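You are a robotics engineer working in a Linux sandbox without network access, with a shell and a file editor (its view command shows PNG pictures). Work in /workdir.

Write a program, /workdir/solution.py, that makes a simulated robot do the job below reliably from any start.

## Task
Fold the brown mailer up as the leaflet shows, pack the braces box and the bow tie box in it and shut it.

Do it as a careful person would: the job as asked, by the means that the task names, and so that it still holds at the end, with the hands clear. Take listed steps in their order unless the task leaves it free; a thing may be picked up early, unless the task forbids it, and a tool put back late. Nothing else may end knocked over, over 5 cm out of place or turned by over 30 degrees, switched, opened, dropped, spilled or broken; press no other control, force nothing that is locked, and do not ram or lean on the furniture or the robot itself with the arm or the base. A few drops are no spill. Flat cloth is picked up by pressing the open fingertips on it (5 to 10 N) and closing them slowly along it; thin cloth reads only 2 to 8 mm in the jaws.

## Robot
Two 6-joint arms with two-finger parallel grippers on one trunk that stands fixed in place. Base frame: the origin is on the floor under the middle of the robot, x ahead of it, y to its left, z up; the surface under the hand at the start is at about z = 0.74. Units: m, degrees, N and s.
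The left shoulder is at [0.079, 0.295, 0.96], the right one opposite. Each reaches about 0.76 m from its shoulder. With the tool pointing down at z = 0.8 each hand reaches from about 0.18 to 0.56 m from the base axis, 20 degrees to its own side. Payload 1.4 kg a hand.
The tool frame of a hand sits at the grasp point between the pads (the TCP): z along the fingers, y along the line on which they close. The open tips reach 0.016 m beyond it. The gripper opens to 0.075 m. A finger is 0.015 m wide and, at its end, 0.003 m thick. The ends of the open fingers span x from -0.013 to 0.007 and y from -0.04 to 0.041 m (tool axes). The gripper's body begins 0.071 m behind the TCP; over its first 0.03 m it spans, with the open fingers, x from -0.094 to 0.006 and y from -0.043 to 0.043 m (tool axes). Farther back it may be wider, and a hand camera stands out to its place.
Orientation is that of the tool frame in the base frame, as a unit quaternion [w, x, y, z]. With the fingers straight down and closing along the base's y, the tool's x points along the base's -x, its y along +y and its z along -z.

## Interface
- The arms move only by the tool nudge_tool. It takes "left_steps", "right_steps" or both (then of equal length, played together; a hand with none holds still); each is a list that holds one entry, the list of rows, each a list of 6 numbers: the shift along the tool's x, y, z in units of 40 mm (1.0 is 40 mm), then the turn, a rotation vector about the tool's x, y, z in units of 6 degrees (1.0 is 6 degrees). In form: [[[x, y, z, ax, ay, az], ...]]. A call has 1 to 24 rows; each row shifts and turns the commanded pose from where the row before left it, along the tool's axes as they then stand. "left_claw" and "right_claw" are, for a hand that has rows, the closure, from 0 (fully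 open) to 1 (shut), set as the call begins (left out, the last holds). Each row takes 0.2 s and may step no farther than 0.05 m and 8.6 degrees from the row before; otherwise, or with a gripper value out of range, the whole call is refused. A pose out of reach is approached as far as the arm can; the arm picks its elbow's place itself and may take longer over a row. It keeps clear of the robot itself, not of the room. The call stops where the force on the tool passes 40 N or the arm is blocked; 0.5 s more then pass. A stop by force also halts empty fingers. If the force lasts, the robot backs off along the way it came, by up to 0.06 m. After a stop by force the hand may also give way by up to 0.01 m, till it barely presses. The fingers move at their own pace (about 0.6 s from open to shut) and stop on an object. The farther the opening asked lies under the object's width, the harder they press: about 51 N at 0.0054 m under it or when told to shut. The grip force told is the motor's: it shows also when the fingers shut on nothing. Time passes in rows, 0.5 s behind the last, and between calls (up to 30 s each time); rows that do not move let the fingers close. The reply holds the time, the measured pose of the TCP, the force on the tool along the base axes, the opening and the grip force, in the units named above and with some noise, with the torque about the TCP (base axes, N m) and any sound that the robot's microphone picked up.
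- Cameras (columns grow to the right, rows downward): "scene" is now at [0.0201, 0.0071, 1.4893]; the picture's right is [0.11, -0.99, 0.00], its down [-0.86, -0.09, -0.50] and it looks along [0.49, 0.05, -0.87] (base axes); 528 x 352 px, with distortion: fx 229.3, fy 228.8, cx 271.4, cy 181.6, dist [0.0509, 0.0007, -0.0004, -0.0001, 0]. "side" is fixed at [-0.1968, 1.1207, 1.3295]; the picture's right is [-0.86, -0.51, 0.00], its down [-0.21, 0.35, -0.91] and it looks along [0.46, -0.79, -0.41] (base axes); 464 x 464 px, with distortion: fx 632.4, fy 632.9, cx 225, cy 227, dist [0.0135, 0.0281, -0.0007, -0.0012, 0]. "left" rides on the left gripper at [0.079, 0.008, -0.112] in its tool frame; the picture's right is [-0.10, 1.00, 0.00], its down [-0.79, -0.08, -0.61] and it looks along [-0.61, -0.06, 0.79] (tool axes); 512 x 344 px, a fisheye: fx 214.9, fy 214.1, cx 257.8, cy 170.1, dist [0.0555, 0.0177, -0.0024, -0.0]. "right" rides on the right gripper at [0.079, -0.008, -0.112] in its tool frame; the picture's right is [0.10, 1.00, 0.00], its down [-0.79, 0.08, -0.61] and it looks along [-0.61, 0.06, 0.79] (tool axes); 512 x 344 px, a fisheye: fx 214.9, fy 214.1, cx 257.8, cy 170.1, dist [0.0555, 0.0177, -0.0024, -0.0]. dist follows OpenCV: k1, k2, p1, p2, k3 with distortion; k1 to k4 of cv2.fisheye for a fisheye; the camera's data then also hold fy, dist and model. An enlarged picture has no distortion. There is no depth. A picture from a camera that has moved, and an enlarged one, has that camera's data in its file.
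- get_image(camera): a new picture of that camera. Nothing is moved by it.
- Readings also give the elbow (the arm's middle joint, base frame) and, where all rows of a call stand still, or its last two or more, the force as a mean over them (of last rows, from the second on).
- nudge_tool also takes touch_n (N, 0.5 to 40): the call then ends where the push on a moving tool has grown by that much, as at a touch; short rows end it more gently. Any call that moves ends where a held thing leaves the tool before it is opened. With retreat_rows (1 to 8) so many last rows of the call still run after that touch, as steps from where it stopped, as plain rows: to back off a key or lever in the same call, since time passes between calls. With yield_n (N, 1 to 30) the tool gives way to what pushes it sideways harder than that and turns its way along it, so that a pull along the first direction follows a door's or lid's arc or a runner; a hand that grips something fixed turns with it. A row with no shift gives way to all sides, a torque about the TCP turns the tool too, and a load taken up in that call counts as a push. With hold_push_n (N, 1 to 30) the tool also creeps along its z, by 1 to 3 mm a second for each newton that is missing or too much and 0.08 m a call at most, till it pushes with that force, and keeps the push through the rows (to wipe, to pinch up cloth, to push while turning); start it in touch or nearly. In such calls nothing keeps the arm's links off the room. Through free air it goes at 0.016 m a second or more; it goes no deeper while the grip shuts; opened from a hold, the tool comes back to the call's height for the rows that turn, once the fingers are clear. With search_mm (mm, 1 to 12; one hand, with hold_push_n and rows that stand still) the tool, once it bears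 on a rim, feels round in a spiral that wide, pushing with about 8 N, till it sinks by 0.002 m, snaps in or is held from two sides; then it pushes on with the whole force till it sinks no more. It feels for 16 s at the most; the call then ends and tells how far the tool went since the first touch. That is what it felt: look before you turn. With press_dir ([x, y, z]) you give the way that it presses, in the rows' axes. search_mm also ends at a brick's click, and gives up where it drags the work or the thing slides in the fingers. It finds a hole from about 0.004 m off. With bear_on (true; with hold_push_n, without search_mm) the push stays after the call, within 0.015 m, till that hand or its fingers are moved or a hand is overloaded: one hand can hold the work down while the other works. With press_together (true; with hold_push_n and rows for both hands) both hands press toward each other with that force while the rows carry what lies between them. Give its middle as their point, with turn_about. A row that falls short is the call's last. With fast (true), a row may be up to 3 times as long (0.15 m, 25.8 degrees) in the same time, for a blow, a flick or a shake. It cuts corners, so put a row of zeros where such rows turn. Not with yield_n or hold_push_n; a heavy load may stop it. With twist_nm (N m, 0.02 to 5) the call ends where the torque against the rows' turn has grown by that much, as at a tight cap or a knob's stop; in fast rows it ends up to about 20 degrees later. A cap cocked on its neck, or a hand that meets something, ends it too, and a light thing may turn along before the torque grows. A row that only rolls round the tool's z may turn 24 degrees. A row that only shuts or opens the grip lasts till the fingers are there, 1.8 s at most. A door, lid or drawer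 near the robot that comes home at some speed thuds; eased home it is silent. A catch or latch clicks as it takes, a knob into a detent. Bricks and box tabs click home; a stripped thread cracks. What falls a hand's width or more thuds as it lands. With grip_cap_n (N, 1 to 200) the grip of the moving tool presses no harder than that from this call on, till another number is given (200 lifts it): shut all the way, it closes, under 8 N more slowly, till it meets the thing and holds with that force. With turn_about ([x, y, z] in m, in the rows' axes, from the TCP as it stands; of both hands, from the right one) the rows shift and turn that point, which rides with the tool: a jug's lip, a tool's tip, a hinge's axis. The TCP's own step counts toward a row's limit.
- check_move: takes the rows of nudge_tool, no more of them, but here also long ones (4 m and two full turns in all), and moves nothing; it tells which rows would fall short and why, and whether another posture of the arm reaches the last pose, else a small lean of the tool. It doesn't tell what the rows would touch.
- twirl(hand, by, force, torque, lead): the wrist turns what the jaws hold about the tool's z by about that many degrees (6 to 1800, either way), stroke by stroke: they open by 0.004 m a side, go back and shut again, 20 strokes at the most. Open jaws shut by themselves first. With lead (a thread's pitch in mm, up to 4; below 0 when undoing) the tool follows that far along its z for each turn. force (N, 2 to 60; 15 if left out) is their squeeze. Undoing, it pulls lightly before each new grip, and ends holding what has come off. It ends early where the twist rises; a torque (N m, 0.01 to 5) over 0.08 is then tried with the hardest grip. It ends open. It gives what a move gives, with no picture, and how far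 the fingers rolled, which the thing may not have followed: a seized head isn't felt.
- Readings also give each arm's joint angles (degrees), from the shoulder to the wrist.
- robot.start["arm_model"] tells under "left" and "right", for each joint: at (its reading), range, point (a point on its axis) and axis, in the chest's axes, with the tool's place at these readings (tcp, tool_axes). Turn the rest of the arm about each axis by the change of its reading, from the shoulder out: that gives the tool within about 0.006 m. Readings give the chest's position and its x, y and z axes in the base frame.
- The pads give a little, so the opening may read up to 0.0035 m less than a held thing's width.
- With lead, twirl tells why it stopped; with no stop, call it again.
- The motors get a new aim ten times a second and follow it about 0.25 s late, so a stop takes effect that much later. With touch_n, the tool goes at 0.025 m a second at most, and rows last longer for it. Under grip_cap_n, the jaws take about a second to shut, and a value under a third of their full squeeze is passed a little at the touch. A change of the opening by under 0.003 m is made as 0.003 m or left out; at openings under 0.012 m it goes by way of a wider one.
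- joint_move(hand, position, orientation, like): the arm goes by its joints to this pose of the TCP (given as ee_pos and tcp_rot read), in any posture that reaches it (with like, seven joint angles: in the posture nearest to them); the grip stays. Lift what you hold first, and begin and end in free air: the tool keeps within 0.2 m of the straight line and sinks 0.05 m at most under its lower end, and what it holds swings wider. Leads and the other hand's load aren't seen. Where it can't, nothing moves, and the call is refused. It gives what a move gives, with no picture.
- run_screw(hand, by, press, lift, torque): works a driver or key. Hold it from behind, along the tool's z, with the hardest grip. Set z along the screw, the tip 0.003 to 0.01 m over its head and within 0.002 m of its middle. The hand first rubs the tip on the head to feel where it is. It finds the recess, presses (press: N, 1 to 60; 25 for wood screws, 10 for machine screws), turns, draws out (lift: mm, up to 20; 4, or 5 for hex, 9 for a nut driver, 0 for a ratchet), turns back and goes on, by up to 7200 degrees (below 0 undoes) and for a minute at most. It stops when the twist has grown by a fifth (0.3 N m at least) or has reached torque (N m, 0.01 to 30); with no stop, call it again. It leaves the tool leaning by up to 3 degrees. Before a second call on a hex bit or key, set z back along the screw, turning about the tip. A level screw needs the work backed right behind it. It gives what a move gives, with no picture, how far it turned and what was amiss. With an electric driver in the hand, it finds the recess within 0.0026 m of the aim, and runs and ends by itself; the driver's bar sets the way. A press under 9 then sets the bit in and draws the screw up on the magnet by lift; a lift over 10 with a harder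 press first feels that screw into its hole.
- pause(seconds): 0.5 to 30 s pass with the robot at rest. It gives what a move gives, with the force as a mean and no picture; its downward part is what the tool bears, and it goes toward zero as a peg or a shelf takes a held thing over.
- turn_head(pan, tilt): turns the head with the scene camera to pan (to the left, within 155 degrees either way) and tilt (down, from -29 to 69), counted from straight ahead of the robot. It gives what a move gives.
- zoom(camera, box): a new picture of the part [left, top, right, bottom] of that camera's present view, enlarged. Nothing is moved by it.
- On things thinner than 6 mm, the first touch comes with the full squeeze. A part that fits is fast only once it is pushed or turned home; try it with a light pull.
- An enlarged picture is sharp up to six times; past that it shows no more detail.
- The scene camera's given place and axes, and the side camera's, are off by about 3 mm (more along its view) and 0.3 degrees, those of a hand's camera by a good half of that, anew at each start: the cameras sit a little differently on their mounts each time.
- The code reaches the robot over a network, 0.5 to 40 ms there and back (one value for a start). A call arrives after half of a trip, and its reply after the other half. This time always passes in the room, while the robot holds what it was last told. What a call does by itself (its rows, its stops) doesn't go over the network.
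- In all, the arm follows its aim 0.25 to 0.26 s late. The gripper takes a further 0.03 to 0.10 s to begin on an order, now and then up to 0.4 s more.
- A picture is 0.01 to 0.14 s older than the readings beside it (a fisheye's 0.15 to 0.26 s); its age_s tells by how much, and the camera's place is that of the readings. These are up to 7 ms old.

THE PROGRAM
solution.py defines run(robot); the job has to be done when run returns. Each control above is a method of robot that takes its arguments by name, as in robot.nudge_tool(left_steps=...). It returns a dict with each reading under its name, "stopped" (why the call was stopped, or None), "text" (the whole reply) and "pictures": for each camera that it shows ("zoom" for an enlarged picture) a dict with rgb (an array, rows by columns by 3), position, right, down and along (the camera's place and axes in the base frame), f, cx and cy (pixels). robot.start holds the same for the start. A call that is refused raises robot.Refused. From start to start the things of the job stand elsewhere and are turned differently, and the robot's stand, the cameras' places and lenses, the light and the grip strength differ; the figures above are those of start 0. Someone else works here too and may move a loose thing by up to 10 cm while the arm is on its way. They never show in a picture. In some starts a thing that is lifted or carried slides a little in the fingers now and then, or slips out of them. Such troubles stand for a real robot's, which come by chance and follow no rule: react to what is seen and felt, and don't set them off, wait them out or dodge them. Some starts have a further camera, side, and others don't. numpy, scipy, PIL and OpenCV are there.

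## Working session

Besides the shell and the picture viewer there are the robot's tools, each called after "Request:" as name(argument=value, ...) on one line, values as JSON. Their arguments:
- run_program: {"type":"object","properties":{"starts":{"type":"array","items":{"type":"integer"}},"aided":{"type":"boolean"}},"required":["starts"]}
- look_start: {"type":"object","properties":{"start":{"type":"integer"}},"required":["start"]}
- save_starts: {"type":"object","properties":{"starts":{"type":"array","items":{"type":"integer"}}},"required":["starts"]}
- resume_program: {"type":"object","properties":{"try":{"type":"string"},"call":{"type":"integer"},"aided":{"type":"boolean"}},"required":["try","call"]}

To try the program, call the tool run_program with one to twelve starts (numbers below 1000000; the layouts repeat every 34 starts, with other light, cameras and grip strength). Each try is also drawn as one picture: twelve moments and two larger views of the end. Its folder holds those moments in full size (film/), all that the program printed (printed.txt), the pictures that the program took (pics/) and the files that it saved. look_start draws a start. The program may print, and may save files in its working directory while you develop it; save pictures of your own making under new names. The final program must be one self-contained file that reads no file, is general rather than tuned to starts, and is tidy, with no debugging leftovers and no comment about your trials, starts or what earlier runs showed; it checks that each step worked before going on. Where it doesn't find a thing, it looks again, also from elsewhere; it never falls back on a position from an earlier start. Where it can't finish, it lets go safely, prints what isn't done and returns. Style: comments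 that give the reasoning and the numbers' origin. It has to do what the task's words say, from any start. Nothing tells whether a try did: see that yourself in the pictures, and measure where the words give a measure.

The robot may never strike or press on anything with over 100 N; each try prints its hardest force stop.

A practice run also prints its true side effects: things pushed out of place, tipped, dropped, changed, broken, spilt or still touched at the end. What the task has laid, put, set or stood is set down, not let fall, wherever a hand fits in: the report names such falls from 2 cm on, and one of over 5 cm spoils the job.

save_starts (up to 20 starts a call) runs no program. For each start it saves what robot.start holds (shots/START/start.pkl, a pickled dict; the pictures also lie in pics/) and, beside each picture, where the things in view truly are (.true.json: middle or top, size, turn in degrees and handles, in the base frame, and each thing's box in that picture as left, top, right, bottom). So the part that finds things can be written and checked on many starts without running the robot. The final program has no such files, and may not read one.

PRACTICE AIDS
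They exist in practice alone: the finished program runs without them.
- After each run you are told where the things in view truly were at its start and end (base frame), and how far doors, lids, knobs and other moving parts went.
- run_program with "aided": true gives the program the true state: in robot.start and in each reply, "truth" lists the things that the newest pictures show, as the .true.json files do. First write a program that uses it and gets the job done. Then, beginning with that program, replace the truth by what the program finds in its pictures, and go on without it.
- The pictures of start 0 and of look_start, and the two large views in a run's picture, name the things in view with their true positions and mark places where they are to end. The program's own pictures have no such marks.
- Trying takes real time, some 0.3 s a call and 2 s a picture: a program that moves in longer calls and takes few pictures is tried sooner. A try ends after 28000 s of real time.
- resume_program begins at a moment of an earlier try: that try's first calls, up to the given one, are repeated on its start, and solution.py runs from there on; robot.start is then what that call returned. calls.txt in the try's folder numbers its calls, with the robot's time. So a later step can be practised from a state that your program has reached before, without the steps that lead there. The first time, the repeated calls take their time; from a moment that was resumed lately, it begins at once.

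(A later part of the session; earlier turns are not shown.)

View /workdir/v/m.png

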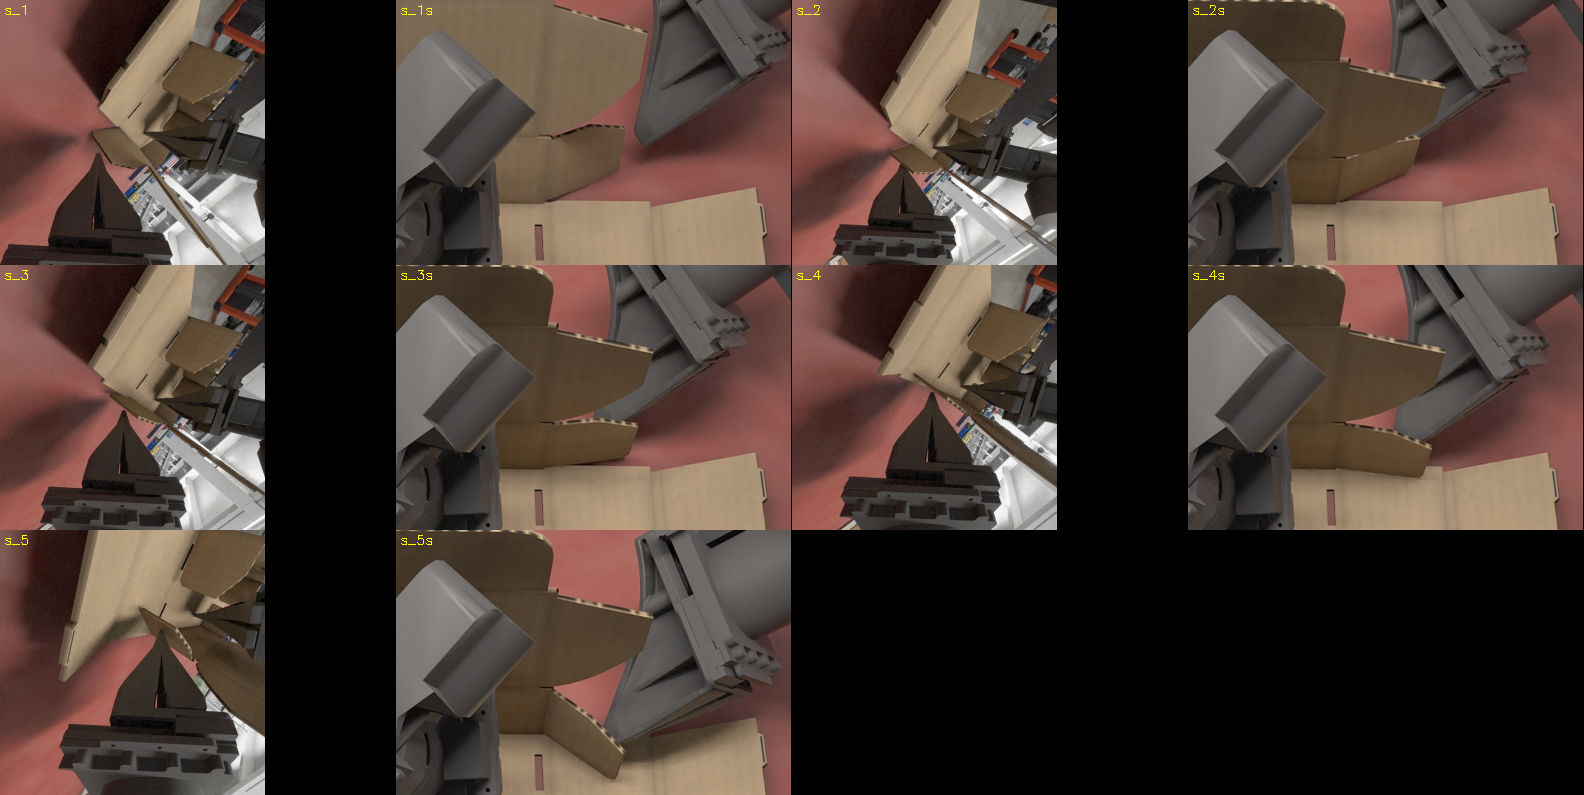

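```bash
cd /workdir; wc -l src/*.py; cat src/fold.py
```

```text
  211 src/arm.py
  337 src/fold.py
   86 src/geom.py
  371 src/job.py
   73 src/mailer.py
  173 src/pack.py
  318 src/see.py
 1569 total
from job import *
# ---
def on_panel(panel, point, folds):
    """Where a point of the flat blank's right half lies at these crease angles."""
    return panel_poses(folds)[panel] * point


class Folder(Job):
    def hold(self, hand, point, tilt, lean, roll=92, gap=0, force=28, height=CARD):
        """Presses the card on the table with the finger ends."""
        def way(z, force=0):
            return self.way(hand, (*point, height + z), tilt, lean, roll=roll, push=-force * UP)

        self.approach(hand, way(12), gap, back=113 - height, up=20)
        self.go(hand, way(0), way(-2, force), step=5)
        log('  hold', self.finger_place(hand), self.arms[hand].force)  # DEV

    def release(self, hand):
        self.withdraw(hand, back=max(50, 860 - self.arms[hand].pose.p[2]), up=20)

    def wait(self, seconds):
        self.hands.call("pause", seconds=seconds)

    def finger_place(self, hand, finger=0):
        """Where the finger ends are in the mailer's frame, mirrored for the left hand; finger as in way."""
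        s = SIDE[hand]
        return self.box.inv() * (self.arms[hand].pose * (TIP - (0, s * finger, 0))) * (s, 1, 1)

    def pinches(self, hand):
        """One layer of card reads 2.1 mm between the pads."""
        return 1 < self.arms[hand].gap < 4

    def on_flap(self, hand, outer, bend, depth=28, lean=15, y=0):
        """The waypoint with a side flap's inner wall between the jaws, its outer wall raised and its top bent so far."""
        folds = {"right outer wall": outer, "right wall top": bend - min(bend / 2, 12), "right inner wall": min(bend / 2, 12)}
        return self.way(hand, on_panel("right inner wall", (217 - depth, y, CARD / 2), folds), 90 - outer - bend, lean)

    def scoop_side(self, hand):
        """Gets the edge of a side flap that lies flat between the jaws."""
        def edge(out, z, tilt=8, push=0, down=0):
            return self.way(hand, origin + (out, 0, z), tilt, 15 * ramp(tilt, 10, 55), push=(-push, 0, -down), finger=30)

        origin = vec(217, 0, 0)
        self.approach(hand, edge(12, 15), gap=60)
        self.go(hand, edge(12, -6), step=4)
        origin[2] = self.finger_place(hand, 30)[2]
        for lift in range(2):
            self.go(hand, edge(8, 0, down=1.5), edge(-3, 0, push=4, down=1.5), step=2)
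            origin[0] = self.finger_place(hand, 30)[0]
            self.go(hand, edge(0, 0, push=4.5), edge(-2, 26, 3, 4), step=3)
            log('  lifted', origin, T('ro', 'rt', 'ri', 'lo', 'lt', 'li'))  # DEV
            if not lift:
                self.go(hand, edge(0, 3, push=3), edge(8, 0), step=3)
        self.go(hand, edge(-4, 26, 30, 4), edge(-11, 26, 45, 2), edge(-28, 22, 55), step=4, turn=4)

    def pinch_side(self, hand, **grip):
        for _ in range(4):
            if self.folds.get(hand + " wall top", 0) < 10:
                self.scoop_side(hand)
            else:
                self.approach(hand, self.way(hand, (232, 0, 7), 55, 15, finger=30), gap=60)
                self.go(hand, self.way(hand, (189, 0, 7), 55, 15, finger=30), step=8)
            self.go(hand, self.on_flap(hand, 8, 27, **grip), gap=14, step=8)
            self.go(hand, self.on_flap(hand, 8, 27, **grip), gap=0, grip_cap_n=200)
            log('  pinched', self.arms[hand].gap, T('ro', 'rt', 'ri', 'lo', 'lt', 'li'))  # DEV
            if self.pinches(hand):
                return
            self.go(hand, self.arms[hand].aim, gap=24)
            self.withdraw(hand)
        raise Stopped(f"the {hand} side flap could not be picked up")

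    def cock_side(self, hand):
        self.place_blank()
        self.hold(OTHER[hand], (25, 5), 20, 3, force=18)
        self.pinch_side(hand)
        self.release(OTHER[hand])
        self.hold(OTHER[hand], (-132, 0), 40, 5)
        self.go(hand, *[self.on_flap(hand, 7, b) for b in (35, 50, 65)], step=8)
        self.wait(2)
        self.go(hand, *[self.on_flap(hand, 0, b) for b in (55, 35)], step=8)
        self.folds[hand + " wall top"] = 27
        self.let_go_side(hand)
        self.release(OTHER[hand])

    def let_go_side(self, hand):
        self.go(hand, self.arms[hand].aim, gap=10)
        self.go(hand, self.on_flap(hand, 0, 30))
        self.go(hand, self.on_flap(hand, 0, 30), gap=24)
        self.withdraw(hand)

    def start_wall(self, wall):
        """The left hand keeps the wall on the table while the right tips the floor up by its side flap."""
        s = 1 if wall == "back" else -1
        grip = dict(lean=8 + 22 * s, y=10)

        def tipped(*angles):
            flat = self.on_flap("right", 0, 38, **grip)[0]
            return [turn_about(self.box * (0, s * 56.5, CARD / 2), self.box.R @ (-s * a, 0, 0)) * flat for a in angles]

        self.hold("left", (-10, s * 76), 20, 3)
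        self.pinch_side("right", **grip)
        self.go("right", *tipped(*range(0, 65, 8)), step=10)
        self.wait(4)
        log('  tipped', T('F', 'B', 'lid', 'ro', 'rt', 'ri'))  # DEV
        self.go("right", *tipped(50, 38, 26), step=15)
        self.release("left")
        self.go("right", *tipped(12, 0), step=10)
        self.folds[wall] = 25
        self.let_go_side("right")

    def shift(self, hand, grip, goal):
        end = goal * self.box.inv() * grip
        self.go(hand, grip, grip.shifted(3.5 * UP), end.shifted(3.5 * UP), end, step=10, turn=2)
        self.box = goal

    def bring(self, goal):
        """Carries the mailer to a working place by its right side, be that still a flap or a wall by now."""
        for _ in range(3):
            if self.lies_at(goal):
                return
            if "right" in self.locked:
                self.grip_side("right")
                self.shift("right", self.on_side_wall("right", 42, 0, -14, 48)[0], goal)
                self.let_go_wall("right")
            else:
                self.pinch_side("right")
                self.shift("right", self.on_flap("right", 0, 35)[0], goal)
                self.let_go_side("right")
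            self.track()

    def fold_back(self):
        def behind(angle, force=0, out=0, radius=None):
            t, folds = ramp(angle, 32, 136), {"back": angle, "lid": 12 * ramp(angle, 30, 55) * (force > 0) * (radius is None)}
            push = rot((min(angle + 20, 168), 0, 0)) @ (force * UP)
            spot = on_panel("lid", (62 + out, 56.5 + (radius or 175 - 62 * t), -4), folds)
            return self.way("left", spot, 62 - 14 * t - out / 8, yaw=14 - 39 * t + out / 5, roll=20 * t - 20, push=push)

        start = self.folds["back"] - 8
        self.hold("right", (148, -5), 48, 0, gap=70)
        self.approach("left", behind(start, out=45))
        self.go("left", behind(start), *[behind(a, 2 + 2 * ramp(a, 100, 137)) for a in np.linspace(start + 8, 137, 12)], step=12)
        self.go("left", behind(132, 4, radius=80), behind(134, 7, radius=46), behind(145, 14, radius=46), behind(153, 22, radius=46), step=8)
        self.wait(13)
        log('  bent', self.finger_place('left'), self.arms['left'].force, T('B', 'lid', 'lw', 'rw', 'rbe', 'ro'))  # DEV
        self.go("left", behind(135, radius=46), *[behind(a) for a in (115, 100, 85, 75)], behind(75, out=85), step=20)
        self.withdraw("left")
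        self.release("right")
        self.folds.update({"back": 89, "left back ear": -22, "right back ear": -22})

    def fold_front(self):
        def behind(angle, force=0, radius=46):
            t = ramp(angle, 30, 137)
            spot = on_panel("front", (64, -56.5 - radius, -3), {"front": angle})
            return self.way("left", spot, 42 + 19 * t, yaw=55 - 25 * t, roll=140 - 135 * t, push=rot((-angle - 15, 0, 0)) @ (force * UP))

        self.hold("right", (8, 25), 22, 16, 105)
        self.approach("left", behind(8, radius=62), back=20, up=80)
        self.go("left", behind(8, radius=50), *[behind(a, 5 * ramp(a, 10, 40) + 2 * ramp(a, 100, 137)) for a in np.linspace(15, 137, 12)],
                behind(145, 14), behind(156, 22), step=6)
        self.wait(13)
        log('  bent', self.finger_place('left'), self.arms['left'].force, T('F', 'lfe', 'rfe'))  # DEV
        self.go("left", *[behind(a) for a in (135, 115, 95, 78)], step=15)
        self.withdraw("left", back=10, up=80)
        self.release("right")
        self.folds.update({"front": 87, "left front ear": -10, "right front ear": -10})

    def fold_ear(self, hand, wall):
        ear, s = f"right {wall} ear", 1 if wall == "back" else -1
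        first, last = {"front": ((41, 80, 12), (60, 10, 19)), "back": ((52, -20, 20), (57, 32, 0))}[wall]

        def behind(angle, force=0, out=0):
            frame = panel_poses({wall: self.folds[wall] + force, ear: angle})[ear]
            tilt, yaw, roll = first + (vec(*last) - first) * ramp(angle, 0, 135)
            spot = frame * (89.8 + 36, s * (56.5 + np.interp(angle, (40, 110), (26, 18))), -3)
            return self.way(hand, spot + (out, 0, 0), tilt, 0, yaw, roll, frame.R @ (force * UP))

        self.approach(hand, behind(-45, out=32), back=25, up=50)
        self.go(hand, behind(-45), *[behind(a, 3.5 * ramp(a, -20, 10)) for a in np.linspace(-20, 142, 11)], step=8)
        self.wait(7)
        log('  bent', T(hand[0] + wall[0] + 'e', 'F', 'B'))  # DEV
        self.go(hand, *[behind(a) for a in (115, 90, 65)], step=12)
        self.withdraw(hand, back=40, up=50)
        self.folds[f"{hand} {wall} ear"], self.folds[wall] = 84, 81

    def straighten(self, hand, wall):
        """Pushing an ear past square has leant its wall outward, where the crease's friction keeps it."""
        s, stance, back = {"front": (-1, (48, 0, 85, 30), 20), "back": (1, (68, 0, -10, 10), 60)}[wall]

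        def behind(angle, out=0, force=0):
            frame = panel_poses({wall: angle})[wall]
            return self.way(hand, frame * (76 + out, s * (56.5 + 41), -5), *stance, frame.R @ (force * UP))

        self.approach(hand, behind(60, 25), back=back, up=55 - back / 2)
        self.go(hand, behind(60), behind(80, 0, 1), behind(95, 0, 3), step=6)
        log('  pushed', T('F', 'B'))  # DEV
        self.go(hand, behind(70), behind(70, 25), step=12)
        self.withdraw(hand, back=back, up=55 - back / 2)
        self.folds[wall] = 89

    def turn_ear(self, hand, wall):
        self.hold(OTHER[hand], (20, 32), 14, 24)
        self.fold_ear(hand, wall)
        if hand == "right":
            self.straighten(hand, wall)
        self.release(OTHER[hand])

    def raise_side(self, hand):
        grip = dict(lean=30, y=-12)
        if hand == "right":
            self.hold("left", (28, 28), 32, 20, force=20)
        else:
            self.grip_side("right", 21, 33)
        self.pinch_side(hand, **grip)
        self.go(hand, *[self.on_flap(hand, a, 30 - a / 4.5, **grip) for a in range(20, 81, 12)], step=10)
        self.wait(4)
        log('  raised', T(*[hand[0] + k for k in ('o', 't', 'i', 'fe', 'be')], 'F', 'B'))  # DEV
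        bend = self.folds.get(hand + " wall top", 0)
        self.go(hand, *[self.on_flap(hand, a, bend, **grip) for a in (60, 42)], step=12)
        self.go(hand, self.arms[hand].aim, gap=20)
        self.go(hand, self.on_flap(hand, 42, bend, depth=-25, **grip), step=15)
        log('  let go', T(*[hand[0] + k for k in ('o', 't', 'i', 'fe', 'be')], 'F', 'B'))  # DEV
        self.folds[hand + " outer wall"] = 42

    def roll_side(self, hand):
        def spot(outer, bend, radius, off=0):
            top = min(bend * 0.9, 92)
            frame = panel_poses({"right outer wall": outer, "right wall top": top, "right inner wall": bend - top})["right inner wall"]
            return frame * (161.1 + radius, 0, -off), frame.R @ UP

        def over(outer, bend, radius, gap, off=0, force=0):
            point, inward = spot(outer, bend, radius, off)
            tilt = np.interp(outer + bend, (40, 80, 180, 250), (56, 33, 20, 0))
            t = ramp(outer + bend, 115, 205)
            return self.way(hand, point + (0, 26 * t, 0), tilt, 33 + 17 * t, push=force * inward, finger=-gap / 2)

        outer, bend = self.folds[hand + " outer wall"], self.folds.get(hand + " wall top", 0)
        self.go(hand, over(outer, bend, 84, 20, 26), over(outer, bend, 32, 20, 18), over(55, 28, 32, 20, 3, 3), gap=20, step=12)
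        self.go(hand, *[over(o, b, 32, 62, 3, 3) for o, b in ((72, 34), (90, 40), (90, 55), (90, 72))], over(90, 90, 38, 62, 0, 4),
                gap=62, step=8)
        for bend in (100, 112, 124, 136, 148, 160):
            gap = 97 - spot(90, bend, 42)[0][0]
            self.go(hand, over(90, bend, 42, gap, 0, 3 * ramp(bend, 170, 100)), gap=gap, step=5)
        log('  rolled', T(*[hand[0] + k for k in ('o', 't', 'i', 'fe', 'be')], 'F', 'B'))  # DEV

    def lock_side(self, hand):
        def astride(gap, height=26, force=0):
            return self.way(hand, (96 - gap / 2, 26, height), 0, 50, push=-force * UP)

        k = [hand[0] + k for k in ('o', 't', 'i')]  # DEV
        clicks = self.hands.clicks
        self.go(hand, astride(26), gap=26, step=6)
        if hand == "left":
            self.let_go_wall("right")
        else:
            self.release("left")
        for gap in (21, 16, 12):
            self.go(hand, astride(gap), gap=gap, step=6)
        for squeeze in (12, 12, 8, 20):
            self.go(hand, astride(12, 22), gap=0, grip_cap_n=squeeze)
            self.wait(1)
            with suppress(Stopped):
                for force, gap in ((4, None), (10, None), (16, None), (22, None), (14, None), (14, 14)):
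                    if self.hands.clicks < clicks + 2:
                        self.go(hand, astride(12, 12, force), gap=gap, step=3)
                        log('  pressed', force, round(self.arms[hand].gap, 1), self.finger_place(hand), self.arms[hand].force, A(*k), T('F', 'B'), self.hands.clicks - clicks)  # DEV
            self.go(hand, astride(12, 22), step=5)
            if self.hands.clicks >= clicks + 2:
                self.locked.add(hand)
                # The wall clamps the ears, which squares the walls that they hang on.
                self.folds.update(front=90, back=89, lid=0)
                break
        self.folds.update({f"{hand} {name}": 90 for name in ("outer wall", "wall top", "inner wall", "front ear", "back ear")})
        self.let_go_wall(hand)

    def fold_side(self, hand):
        self.raise_side(hand)
        self.roll_side(hand)
        self.lock_side(hand)

    def on_side_wall(self, hand, height=21, force=0, y=0, lean=33):
        return self.way(hand, (90.5, y, height), 0, lean, push=-force * UP)

    def grip_side(self, hand, height=42, lean=48):
        self.approach(hand, self.on_side_wall(hand, height, 0, -14, lean), gap=30, back=25, up=45, out=60)
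        self.go(hand, self.arms[hand].aim, gap=0, grip_cap_n=200)
        self.go(hand, self.on_side_wall(hand, height, 15, -14, lean))
        log('  grip', self.arms[hand].gap, self.finger_place(hand), T())  # DEV

    def let_go_wall(self, hand):
        self.go(hand, self.arms[hand].aim)
        self.go(hand, self.arms[hand].aim, gap=30)
        self.withdraw(hand, back=25, up=45, out=60)

    def fold_wing(self, hand):
        def behind(angle, force=0, out=0, gap=60):
            """The near finger behind the wing; the far one ends up behind the lid."""
            lid = self.folds.get("lid", 0) + np.interp(angle, (0, 30, 90, 127, 140), (0, 7, 2, -4, 0)) * (force > 0)
            frame = panel_poses({"back": 89, "lid": lid, "right wing": angle})["right wing"]
            pose, push = self.way(hand, frame * (82 + 36, 117.5 + 45, -2) + (out, 0, 0), 59, 0, -3, -90, frame.R @ (force * UP))
            return pose.shifted(self.box.R @ (0, gap / 2, 0)), push

        k = ('B', 'lid', 'tuck', hand[0] + 'w')  # DEV
        self.grip_side(OTHER[hand])
        self.approach(hand, behind(-25, out=35), gap=60, back=30, up=15)
        self.go(hand, behind(-25), *[behind(a, 1 + 3 * ramp(a, 0, 20)) for a in np.linspace(0, 127, 9)], step=8)
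        log('  pushed', T(*k))  # DEV
        for angle, gap in ((137, 42), (147, 29), (160, 14)):
            self.go(hand, behind(angle, 2, gap=gap), gap=gap, step=5)
            log('  ', gap, self.arms[hand].gap, self.finger_place(hand), T(*k))  # DEV
        self.wait(7)
        log('  bent', T(*k))  # DEV
        self.go(hand, behind(127), *[behind(a) for a in (100, 70)], gap=60, step=12)
        self.folds[hand + " wing"] = 94
        self.withdraw(hand, back=60, up=20)
        self.let_go_wall(OTHER[hand])

    def fold_tuck(self):
        def pinch(lid, tuck):
            frame = self.box * panel_poses({"back": 89, "lid": lid, "tuck": tuck})["tuck"]
            R = frame.R @ axes((-cos(54), -sin(54), 0), (sin(54), -cos(54), 0))
            return Pose(frame * (10, 227.2 + 33, CARD / 2) - R @ TIP, R)

        self.grip_side("left")
        self.approach("right", (pinch(0, 0), np.zeros(3)), gap=40, back=60, up=20)
        self.go("right", pinch(0, 0), gap=0, grip_cap_n=200)
        log('  pinched', self.arms["right"].gap, T('B', 'lid', 'tuck'))  # DEV
        if not self.pinches("right"):
            raise Stopped("the fingers missed the tuck flap")
        self.go("right", *[pinch(-80 * ramp(a, 0, 110), a) for a in np.linspace(12, 146, 12)], step=10)
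        log('  bent', T('B', 'lid', 'tuck', 'rw', 'lw'))  # DEV
        self.wait(7)
        log('  bent', T('B', 'lid', 'tuck', 'rw', 'lw'))  # DEV
        self.go("right", pinch(-70, 125), pinch(-58, 105), pinch(-45, 85), step=10)
        self.go("right", pinch(-45, 85), gap=24)
        self.folds.update(lid=-45, tuck=85)
        self.withdraw("right", back=60, up=20)
        self.let_go_wall("left")
```

```bash
cd /workdir; cat src/arm.py; cat dev/harness.py
```

```text
from geom import *
# ---
TIP = vec(1.5, 0, 16)  # the middle of the finger ends, in the tool's frame
JOINTS = [0, 1, 3, 4, 5, 6]  # the third of the seven entries is a dummy
STIFFNESS = vec(300, 350, 300, 14, 14, 9)  # N m per rad, from force readings against lag
# Error model of an arm, as (mean, spread): joint zeros, camera mount (shift, turn),
# shoulder mount (shift, turn) and the give of four joints per N m of their own weight.
ERROR_MEAN = np.r_[np.zeros(6), 0, 0, 1, 0, -0.1, 0, 0, 0, -2.5, 0, -1.05, 0, 0.03, 0.12, 0.53, 0.85]
ERROR_SPREAD = np.r_[1, 1, 1, 2.5, 2.5, 2.5, 2, 2, 2, .15, .15, .15, 6, 4, 2, .2, .3, .2, .03, .06, .12, .2]


class Arm:
    def __init__(self, name, start):
        model, chest = start["arm_model"][name], 1000 * vec(*start["chest position"])
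        self.name, self.side = name, 1 if name == "left" else -1
        self.zero = np.array(model["at"])[JOINTS]
        self.low, self.high = np.array(model["range"])[JOINTS].T
        self.points = 1000 * np.array(model["point"])[JOINTS] + chest
        self.axes = np.array([unit(model["axis"][j]) for j in JOINTS])
        self.tool = Pose(1000 * np.array(model["tcp"]) + chest, square_up(np.array(model["tool_axes"]).T))
        self.error = ERROR_MEAN.copy()

    def chain(self, q):
        R, t, A, P = np.eye(3), np.zeros(3), np.zeros((6, 3)), np.zeros((6, 3))
        for j, turn in enumerate(self.axes * (q - self.zero)[:, None]):
            A[j], P[j] = R @ self.axes[j], R @ self.points[j] + t
            R = R @ rot(turn)
            t = P[j] - R @ self.points[j]
        return Pose(t, R) * self.tool, A, P

    def solve(self, pose, q, rounds=40):
        """Joint angles for a pose, and by how much it is missed (mm; 1 degree counts as 2.6)."""
        for _ in range(rounds):
            now, A, P = self.chain(q)
            e = np.r_[pose.p - now.p, 150 * np.radians(rotvec(pose.R @ now.R.T))]
            if e @ e < 1e-3:
                break
            J = np.vstack([np.cross(A, now.p - P).T, 150 * A.T])
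            dq = np.degrees(np.linalg.solve(J.T @ J + 10 * np.eye(6), J.T @ e))
            q = np.clip(q + dq * min(1, 25 / np.abs(dq).max()), self.low - 10, self.high + 10)
        return q, np.linalg.norm(e)

    def weight_torque(self, q):
        tool, A, P = self.chain(q)
        centres = np.vstack([(P[1:5] + P[2:6]) / 2, tool * (-35, 0, -100)])
        masses = vec(1.4, 1.0, 0.45, 0.4, 0.75)
        return vec(*[A[j] @ np.cross(masses[j - 1:] @ (centres[j - 1:] - P[j]), -9.81e-3 * UP) for j in range(1, 5)])

    def bend(self, torque, error):
        return error[:6] + np.r_[0, error[18:] * torque, 0]

    def mount(self, error):
        return turn_about(self.points[0], error[15:18]).shifted(error[12:15])

    def true_pose(self, q, error=None, torque=None):
        error = self.error if error is None else error
        torque = self.weight_torque(q) if torque is None else torque
        return self.mount(error) * self.chain(q + self.bend(torque, error))[0]

    def joints_for(self, pose, q):
        """The readings at which the tool truly is at this pose, and the miss."""
        q, miss = self.solve(self.mount(self.error).inv() * pose, q)
        return q - self.bend(self.weight_torque(q), self.error), miss

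    def margin(self, q):
        return min((q - self.low).min(), (self.high - q).min())

    def limited(self, q):
        """The same place of the finger ends with the wrist's joints inside their limits: the tool's slant gives way."""
        tip, q = self.chain(q)[0] * TIP, np.clip(q, self.low + 2, self.high - 2)
        for _ in range(3):
            tool, A, P = self.chain(q)
            q[:3] += np.degrees(np.linalg.lstsq(np.cross(A, tool * TIP - P)[:3].T, tip - tool * TIP, rcond=0.01)[0])
        return q

    def first_guess(self, pose):
        d = pose.p - self.points[0]
        return vec(np.degrees(np.arctan2(d[1], d[0])) * self.axes[0, 2], 35, 85, 60, 90, 0)

    def ease(self, pose):
        """How far, in degrees or mm, the arm stays from its limits and from the robot's shoulder plate."""
        q, miss = self.joints_for(pose, self.first_guess(pose))
        # The camera and the wrist, with their radii; the plate ends at x = 160 and lies between z = 834 and 900.
        x, _, z = (pose * [(84, 0, -118), (-44, 0, -165), (-44, 0, -240)]).T
        plate = np.hypot(np.maximum(x - 160, 0), np.maximum(abs(z - 867) - 33, 0)) - (25, 50, 50)
        # Below 32 degrees of bend the elbow is too near straight to follow a path.
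        return min(self.margin(q), q[2] - 32, plate.min()) - 100 * (miss > 1)

    def give(self, q, force):
        """Joint lead with which the finger ends push with this force."""
        tool, A, P = self.chain(q)
        return np.degrees(np.cross(A, tool * TIP - P) @ force / 1000 / STIFFNESS)

    def read(self, reply):
        w, x, y, z = reply[self.name + "_tcp_rot"]
        reading = Pose(1000 * vec(*reply[self.name + "_ee_pos"]), Rotation.from_quat([x, y, z, w]).as_matrix())
        self.reading = reading
        self.q = self.solve(reading, np.array(reply[self.name + "_joint angles"])[JOINTS])[0]
        self.force = vec(*reply[self.name + "_ft_force"])
        self.gap = 1000 * reply[self.name + "_finger_gap"]

    @property
    def pose(self):
        return self.true_pose(self.q)


class Stopped(Exception):
    pass


class Hands:
    """Moves the arms along paths given in true poses."""
    clicks = 0

    def __init__(self, robot):
        self.robot = robot
        self.arms = {h: Arm(h, robot.start) for h in HANDS}
        for arm in self.arms.values():
            arm.read(robot.start)
            self.forget_aim(arm)

    def forget_aim(self, arm):
        arm.command, arm.aim, arm.aim_q, arm.push = arm.reading, arm.pose, arm.q, np.zeros(3)

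    def call(self, name, **arguments):
        try:
            reply = getattr(self.robot, name)(**arguments)
        except self.robot.Refused as refusal:
            raise Stopped(f"{name} was refused: {refusal}") from None
        self.clicks += len(re.findall(r"\bclick\b", "".join(re.findall("heard:.*", reply["text"]))))
        if "left_ee_pos" in reply:
            for arm in self.arms.values():
                arm.read(reply)
        return reply

    def jump(self, hand, pose):
        arm = self.arms[hand]
        q = arm.limited(arm.joints_for(pose, arm.first_guess(pose))[0])
        command = arm.chain(q)[0]
        x, y, z, w = Rotation.from_matrix(command.R).as_quat()
        reply = self.call("joint_move", hand=hand, position=(command.p / 1000).tolist(), orientation=[w, x, y, z],
                          like=np.insert(q, 2, 0).tolist())
        if reply["stopped"]:
            for arm in self.arms.values():
                self.forget_aim(arm)
            raise Stopped(reply["stopped"])
        arm.command, arm.aim, arm.aim_q, arm.push = command, pose, q, np.zeros(3)

    def rows(self, paths, step, turn):
        """For each hand the steps through its waypoints, as (command, pose, joint angles, push, waypoint's number)."""
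        rows = {h: [] for h in paths}
        last = {h: (self.arms[h].aim, self.arms[h].push) for h in paths}
        q = {h: self.arms[h].aim_q for h in paths}
        for i, goals in enumerate(zip(*paths.values())):
            goal = dict(zip(paths, goals))
            n = max(max(np.linalg.norm(goal[h][0].p - last[h][0].p) / step,
                        np.linalg.norm(rotvec(last[h][0].R.T @ goal[h][0].R)) / turn,
                        np.linalg.norm(goal[h][1] - last[h][1]) / 3, 1) for h in paths)
            n = int(np.ceil(n - 1e-6))
            for h in paths:
                arm, shift = self.arms[h], Pose(TIP)
                for t in np.arange(1, n + 1) / n:
                    pose = (last[h][0] * shift).towards(goal[h][0] * shift, t) * shift.inv()
                    push = (1 - t) * last[h][1] + t * np.asarray(goal[h][1], float)
                    q[h], miss = arm.joints_for(pose, q[h])
                    if miss > 1 or arm.margin(q[h]) < -9:
                        raise Stopped(f"the {h} hand cannot reach there")
                    rows[h].append((arm.chain(arm.limited(q[h]) + arm.give(q[h], push))[0], pose, q[h], push, i))
            last = goal
        return rows

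    def move(self, paths, step=25, turn=7, gaps={}, carrying=False, restarts=4, **options):
        """paths: for each hand a list of poses or of (pose, force); the hands pass their n-th entries together."""
        paths = {h: [w if isinstance(w, tuple) else (w, np.zeros(3)) for w in (p if isinstance(p, list) else [p])]
                 for h, p in paths.items()}
        rows = self.rows(paths, step, turn)
        numbers = [row[-1] for row in next(iter(rows.values()))]
        for first in range(0, len(numbers), 24):
            arguments = dict(options)
            for h in paths:
                arm, steps = self.arms[h], []
                for command, arm.aim, arm.aim_q, arm.push, _ in rows[h][first:first + 24]:
                    d = arm.command.inv() * command
                    steps.append(np.r_[d.p / 40, rotvec(d.R) / 6].tolist())
                    arm.command = command
                arguments[h + "_steps"] = [steps]
                if h in gaps:
                    arguments[h + "_claw"] = float(np.clip(1 - gaps[h] / 75, 0, 1))
            reply = self.call("nudge_tool", **arguments)
            stop = reply["stopped"]
            if not stop:
                continue
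            # A stop drops the commands of both hands to where they are, so one that holds the work must press anew.
            holder = {h: (arm.aim, arm.push * (0.8 if f"({h} hand): the force" in stop else 1))
                      for h, arm in self.arms.items() if h not in paths and arm.aim * TIP @ UP < TABLE + 200}
            for arm in self.arms.values():
                self.forget_aim(arm)
            if holder and restarts:
                self.move(holder, step, restarts=0)
            # Card that springs off the fingers counts as a lost load; that and a stop for the holder's sake do no harm.
            harmless = "held thing left" in stop or any(f"({h} hand)" in stop for h in holder)
            row = re.search(r"row (\d+)", stop)
            if carrying or "touch_n" in options and not harmless:
                break
            if not (harmless and row):
                raise Stopped(stop)
            if not restarts:
                break
            done = numbers[min(first + int(row[1]), len(numbers)) - 1]
            return self.move({h: p[done:] for h, p in paths.items()}, step, turn, gaps, False, restarts - 1, **options)
        return reply
import sys,os,pickle,re,builtins; sys.path[:0]=['/workdir/src','/workdir/dev']
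import dbg
from dbg import log,Spy,start_no
from pack import *
def drive(robot,resume=None,until=None,extra=None,tries=1):
    """resume=(try,checkpoint); until: last step; extra: function of the job run after that"""
    r=Spy(robot); builtins.log=log; builtins.R=r
    import pack; pack.TRIES=tries
    if resume:
        n,j=pickle.load(open(f'/workdir/runs/{resume[0]}/ck_{resume[1]}.pkl','rb')); r.n=n; j.hands.robot=r; j.__class__=Packer
        if not hasattr(j,'locked'): j.locked=set()
        if 'dry' in os.getcwd(): robot.load(j)
    else: j=Packer(r)
    builtins.J=j
    if 'dry' in os.getcwd():
        import drypatch; drypatch.patch(Job)
    if resume: j.track()
    def steps():
        skip=resume and (resume[2] if len(resume)>2 else resume[1])
        for name,*s in plan(j):
            if not skip: yield name,*s
            if name==skip: skip=None
            if name==until: break
        if extra: yield 'extra',extra,j
    for name,f,*a in steps():
        try: f(*a)
        except (Stopped,robot.Refused) as e:
            log('STOPPED',name,e,where_from(e))
            if 'dry' in os.getcwd(): print('STOPPED',name,e,where_from(e))
            return
        for ss,_ in getattr(j,'series',[]):
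            for s_ in ss: s_.cam=None
        j.hands.robot=None; w=j.wide; j.wide=slim(w); vw=j.view; j.view=None; pickle.dump((r.n,j),open(f'ck_{name}.pkl','wb')); j.hands.robot=r; j.wide=w; j.view=vw
        log('==',name,'call',r.n,'t',round(r.last.get('time',0)))
def A(*ks): return ' '.join(f"{k}={R.a(k):.1f}" for k in ks if any(dbg.AB.get(n)==k for n in R.T))
def handsnap(hand,name,P,rad):
    if 'dry' in os.getcwd(): return
    s=J.hand_view(hand); c=s.cam; P=J.box*vec(*P); u,v=c.project(P)[0]; r=rad*c.f[0]/np.linalg.norm(P-c.pose.p); H,W=c.rgb.shape[:2]
    p=R.zoom(camera=hand,box=[float(max(0,u-1.5*r)),float(max(0,v-r)),float(min(W,u+1.5*r)),float(min(H,v+r))])['pictures']['zoom']; cv2.imwrite(name+'.png',p['rgb'][:,:,::-1])
def T(*ks):
    t=R.T.get('brown mailer')
    return (f"[{t['centre'][0]*1000:.0f},{t['centre'][1]*1000:.0f},{t['centre'][2]*1000-741:.0f} y{t['yaw']:.0f} t{t['tilt']}] " if t else '')+' '.join(f"{k}={R.a(k):.0f}" for k in ks if any(dbg.AB.get(n)==k for n in R.T))
def snap(name,cam='side',P=(0,0,50),rad=170):
    if cam=='side' and 'side' not in R.start['pictures']: cam='scene'
    if 'dry' not in os.getcwd(): R.snap(cam,None if cam in HANDS else J.box*vec(*P),rad,name)
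builtins.T=T; builtins.A=A; builtins.snap=snap
def cheat(j,off=(7.5,-3)):
    if 'dry' in os.getcwd(): return
    R.get_image(camera='scene'); t=R.T['brown mailer']; j.box=on_table(t['centre'][0]*1000+off[0],t['centre'][1]*1000+off[1],t['yaw'])
builtins.handsnap=handsnap
def DUMP(j,cam,angles={}):
    t=R.T.get('brown mailer')
    ab={n.replace('front wall','front').replace('back wall','back').replace('lid wing','wing').replace('tuck flap','tuck'):(n,k) for n,k in dbg.AB.items()}
    log('  track',np.r_[j.box.p[:2],j.box.yaw],T(),' '.join(f"{ab[c][1]}={a:.0f}"+(f"/{R.T[ab[c][0]]['now']:.0f}" if ab[c][0] in R.T else '') for c,a in angles.items()))
    if not t: return
    pickle.dump(dict(rgb=cam.rgb,f=cam.f,centre=cam.centre,pose=cam.pose,box=j.box,folds=dict(j.folds),true=t,seen=list(R.seen),
        angles={n.replace('front wall','front').replace('back wall','back').replace('lid wing','wing').replace('tuck flap','tuck'):R.T[n]['now'] for n in R.T if n in dbg.AB},
        goods={n:R.T.get(n) for n in GOODS}),open(f'd_{R.n:03d}.pkl','wb'))
builtins.DUMP=DUMP

def slim(c):
    import copy; c=copy.copy(c); c.green_red=c.blue_red=c.table=c.looks_like=None; return c
import traceback
builtins.where_from=lambda e:[f'{x.name}:{x.lineno}' for x in traceback.extract_tb(e.__traceback__)][1:-1]
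NAMES='survey calibrate park1 park2 place recal cock start_front start_back back front ear_left_front ear_right_front ear_left_back ear_right_back side_right side_left wing_right wing_left tuck pack1 pack2 close'.split()
def plan(j):
    for n,(_,*s) in zip(NAMES,j.steps()): yield n,*s
```

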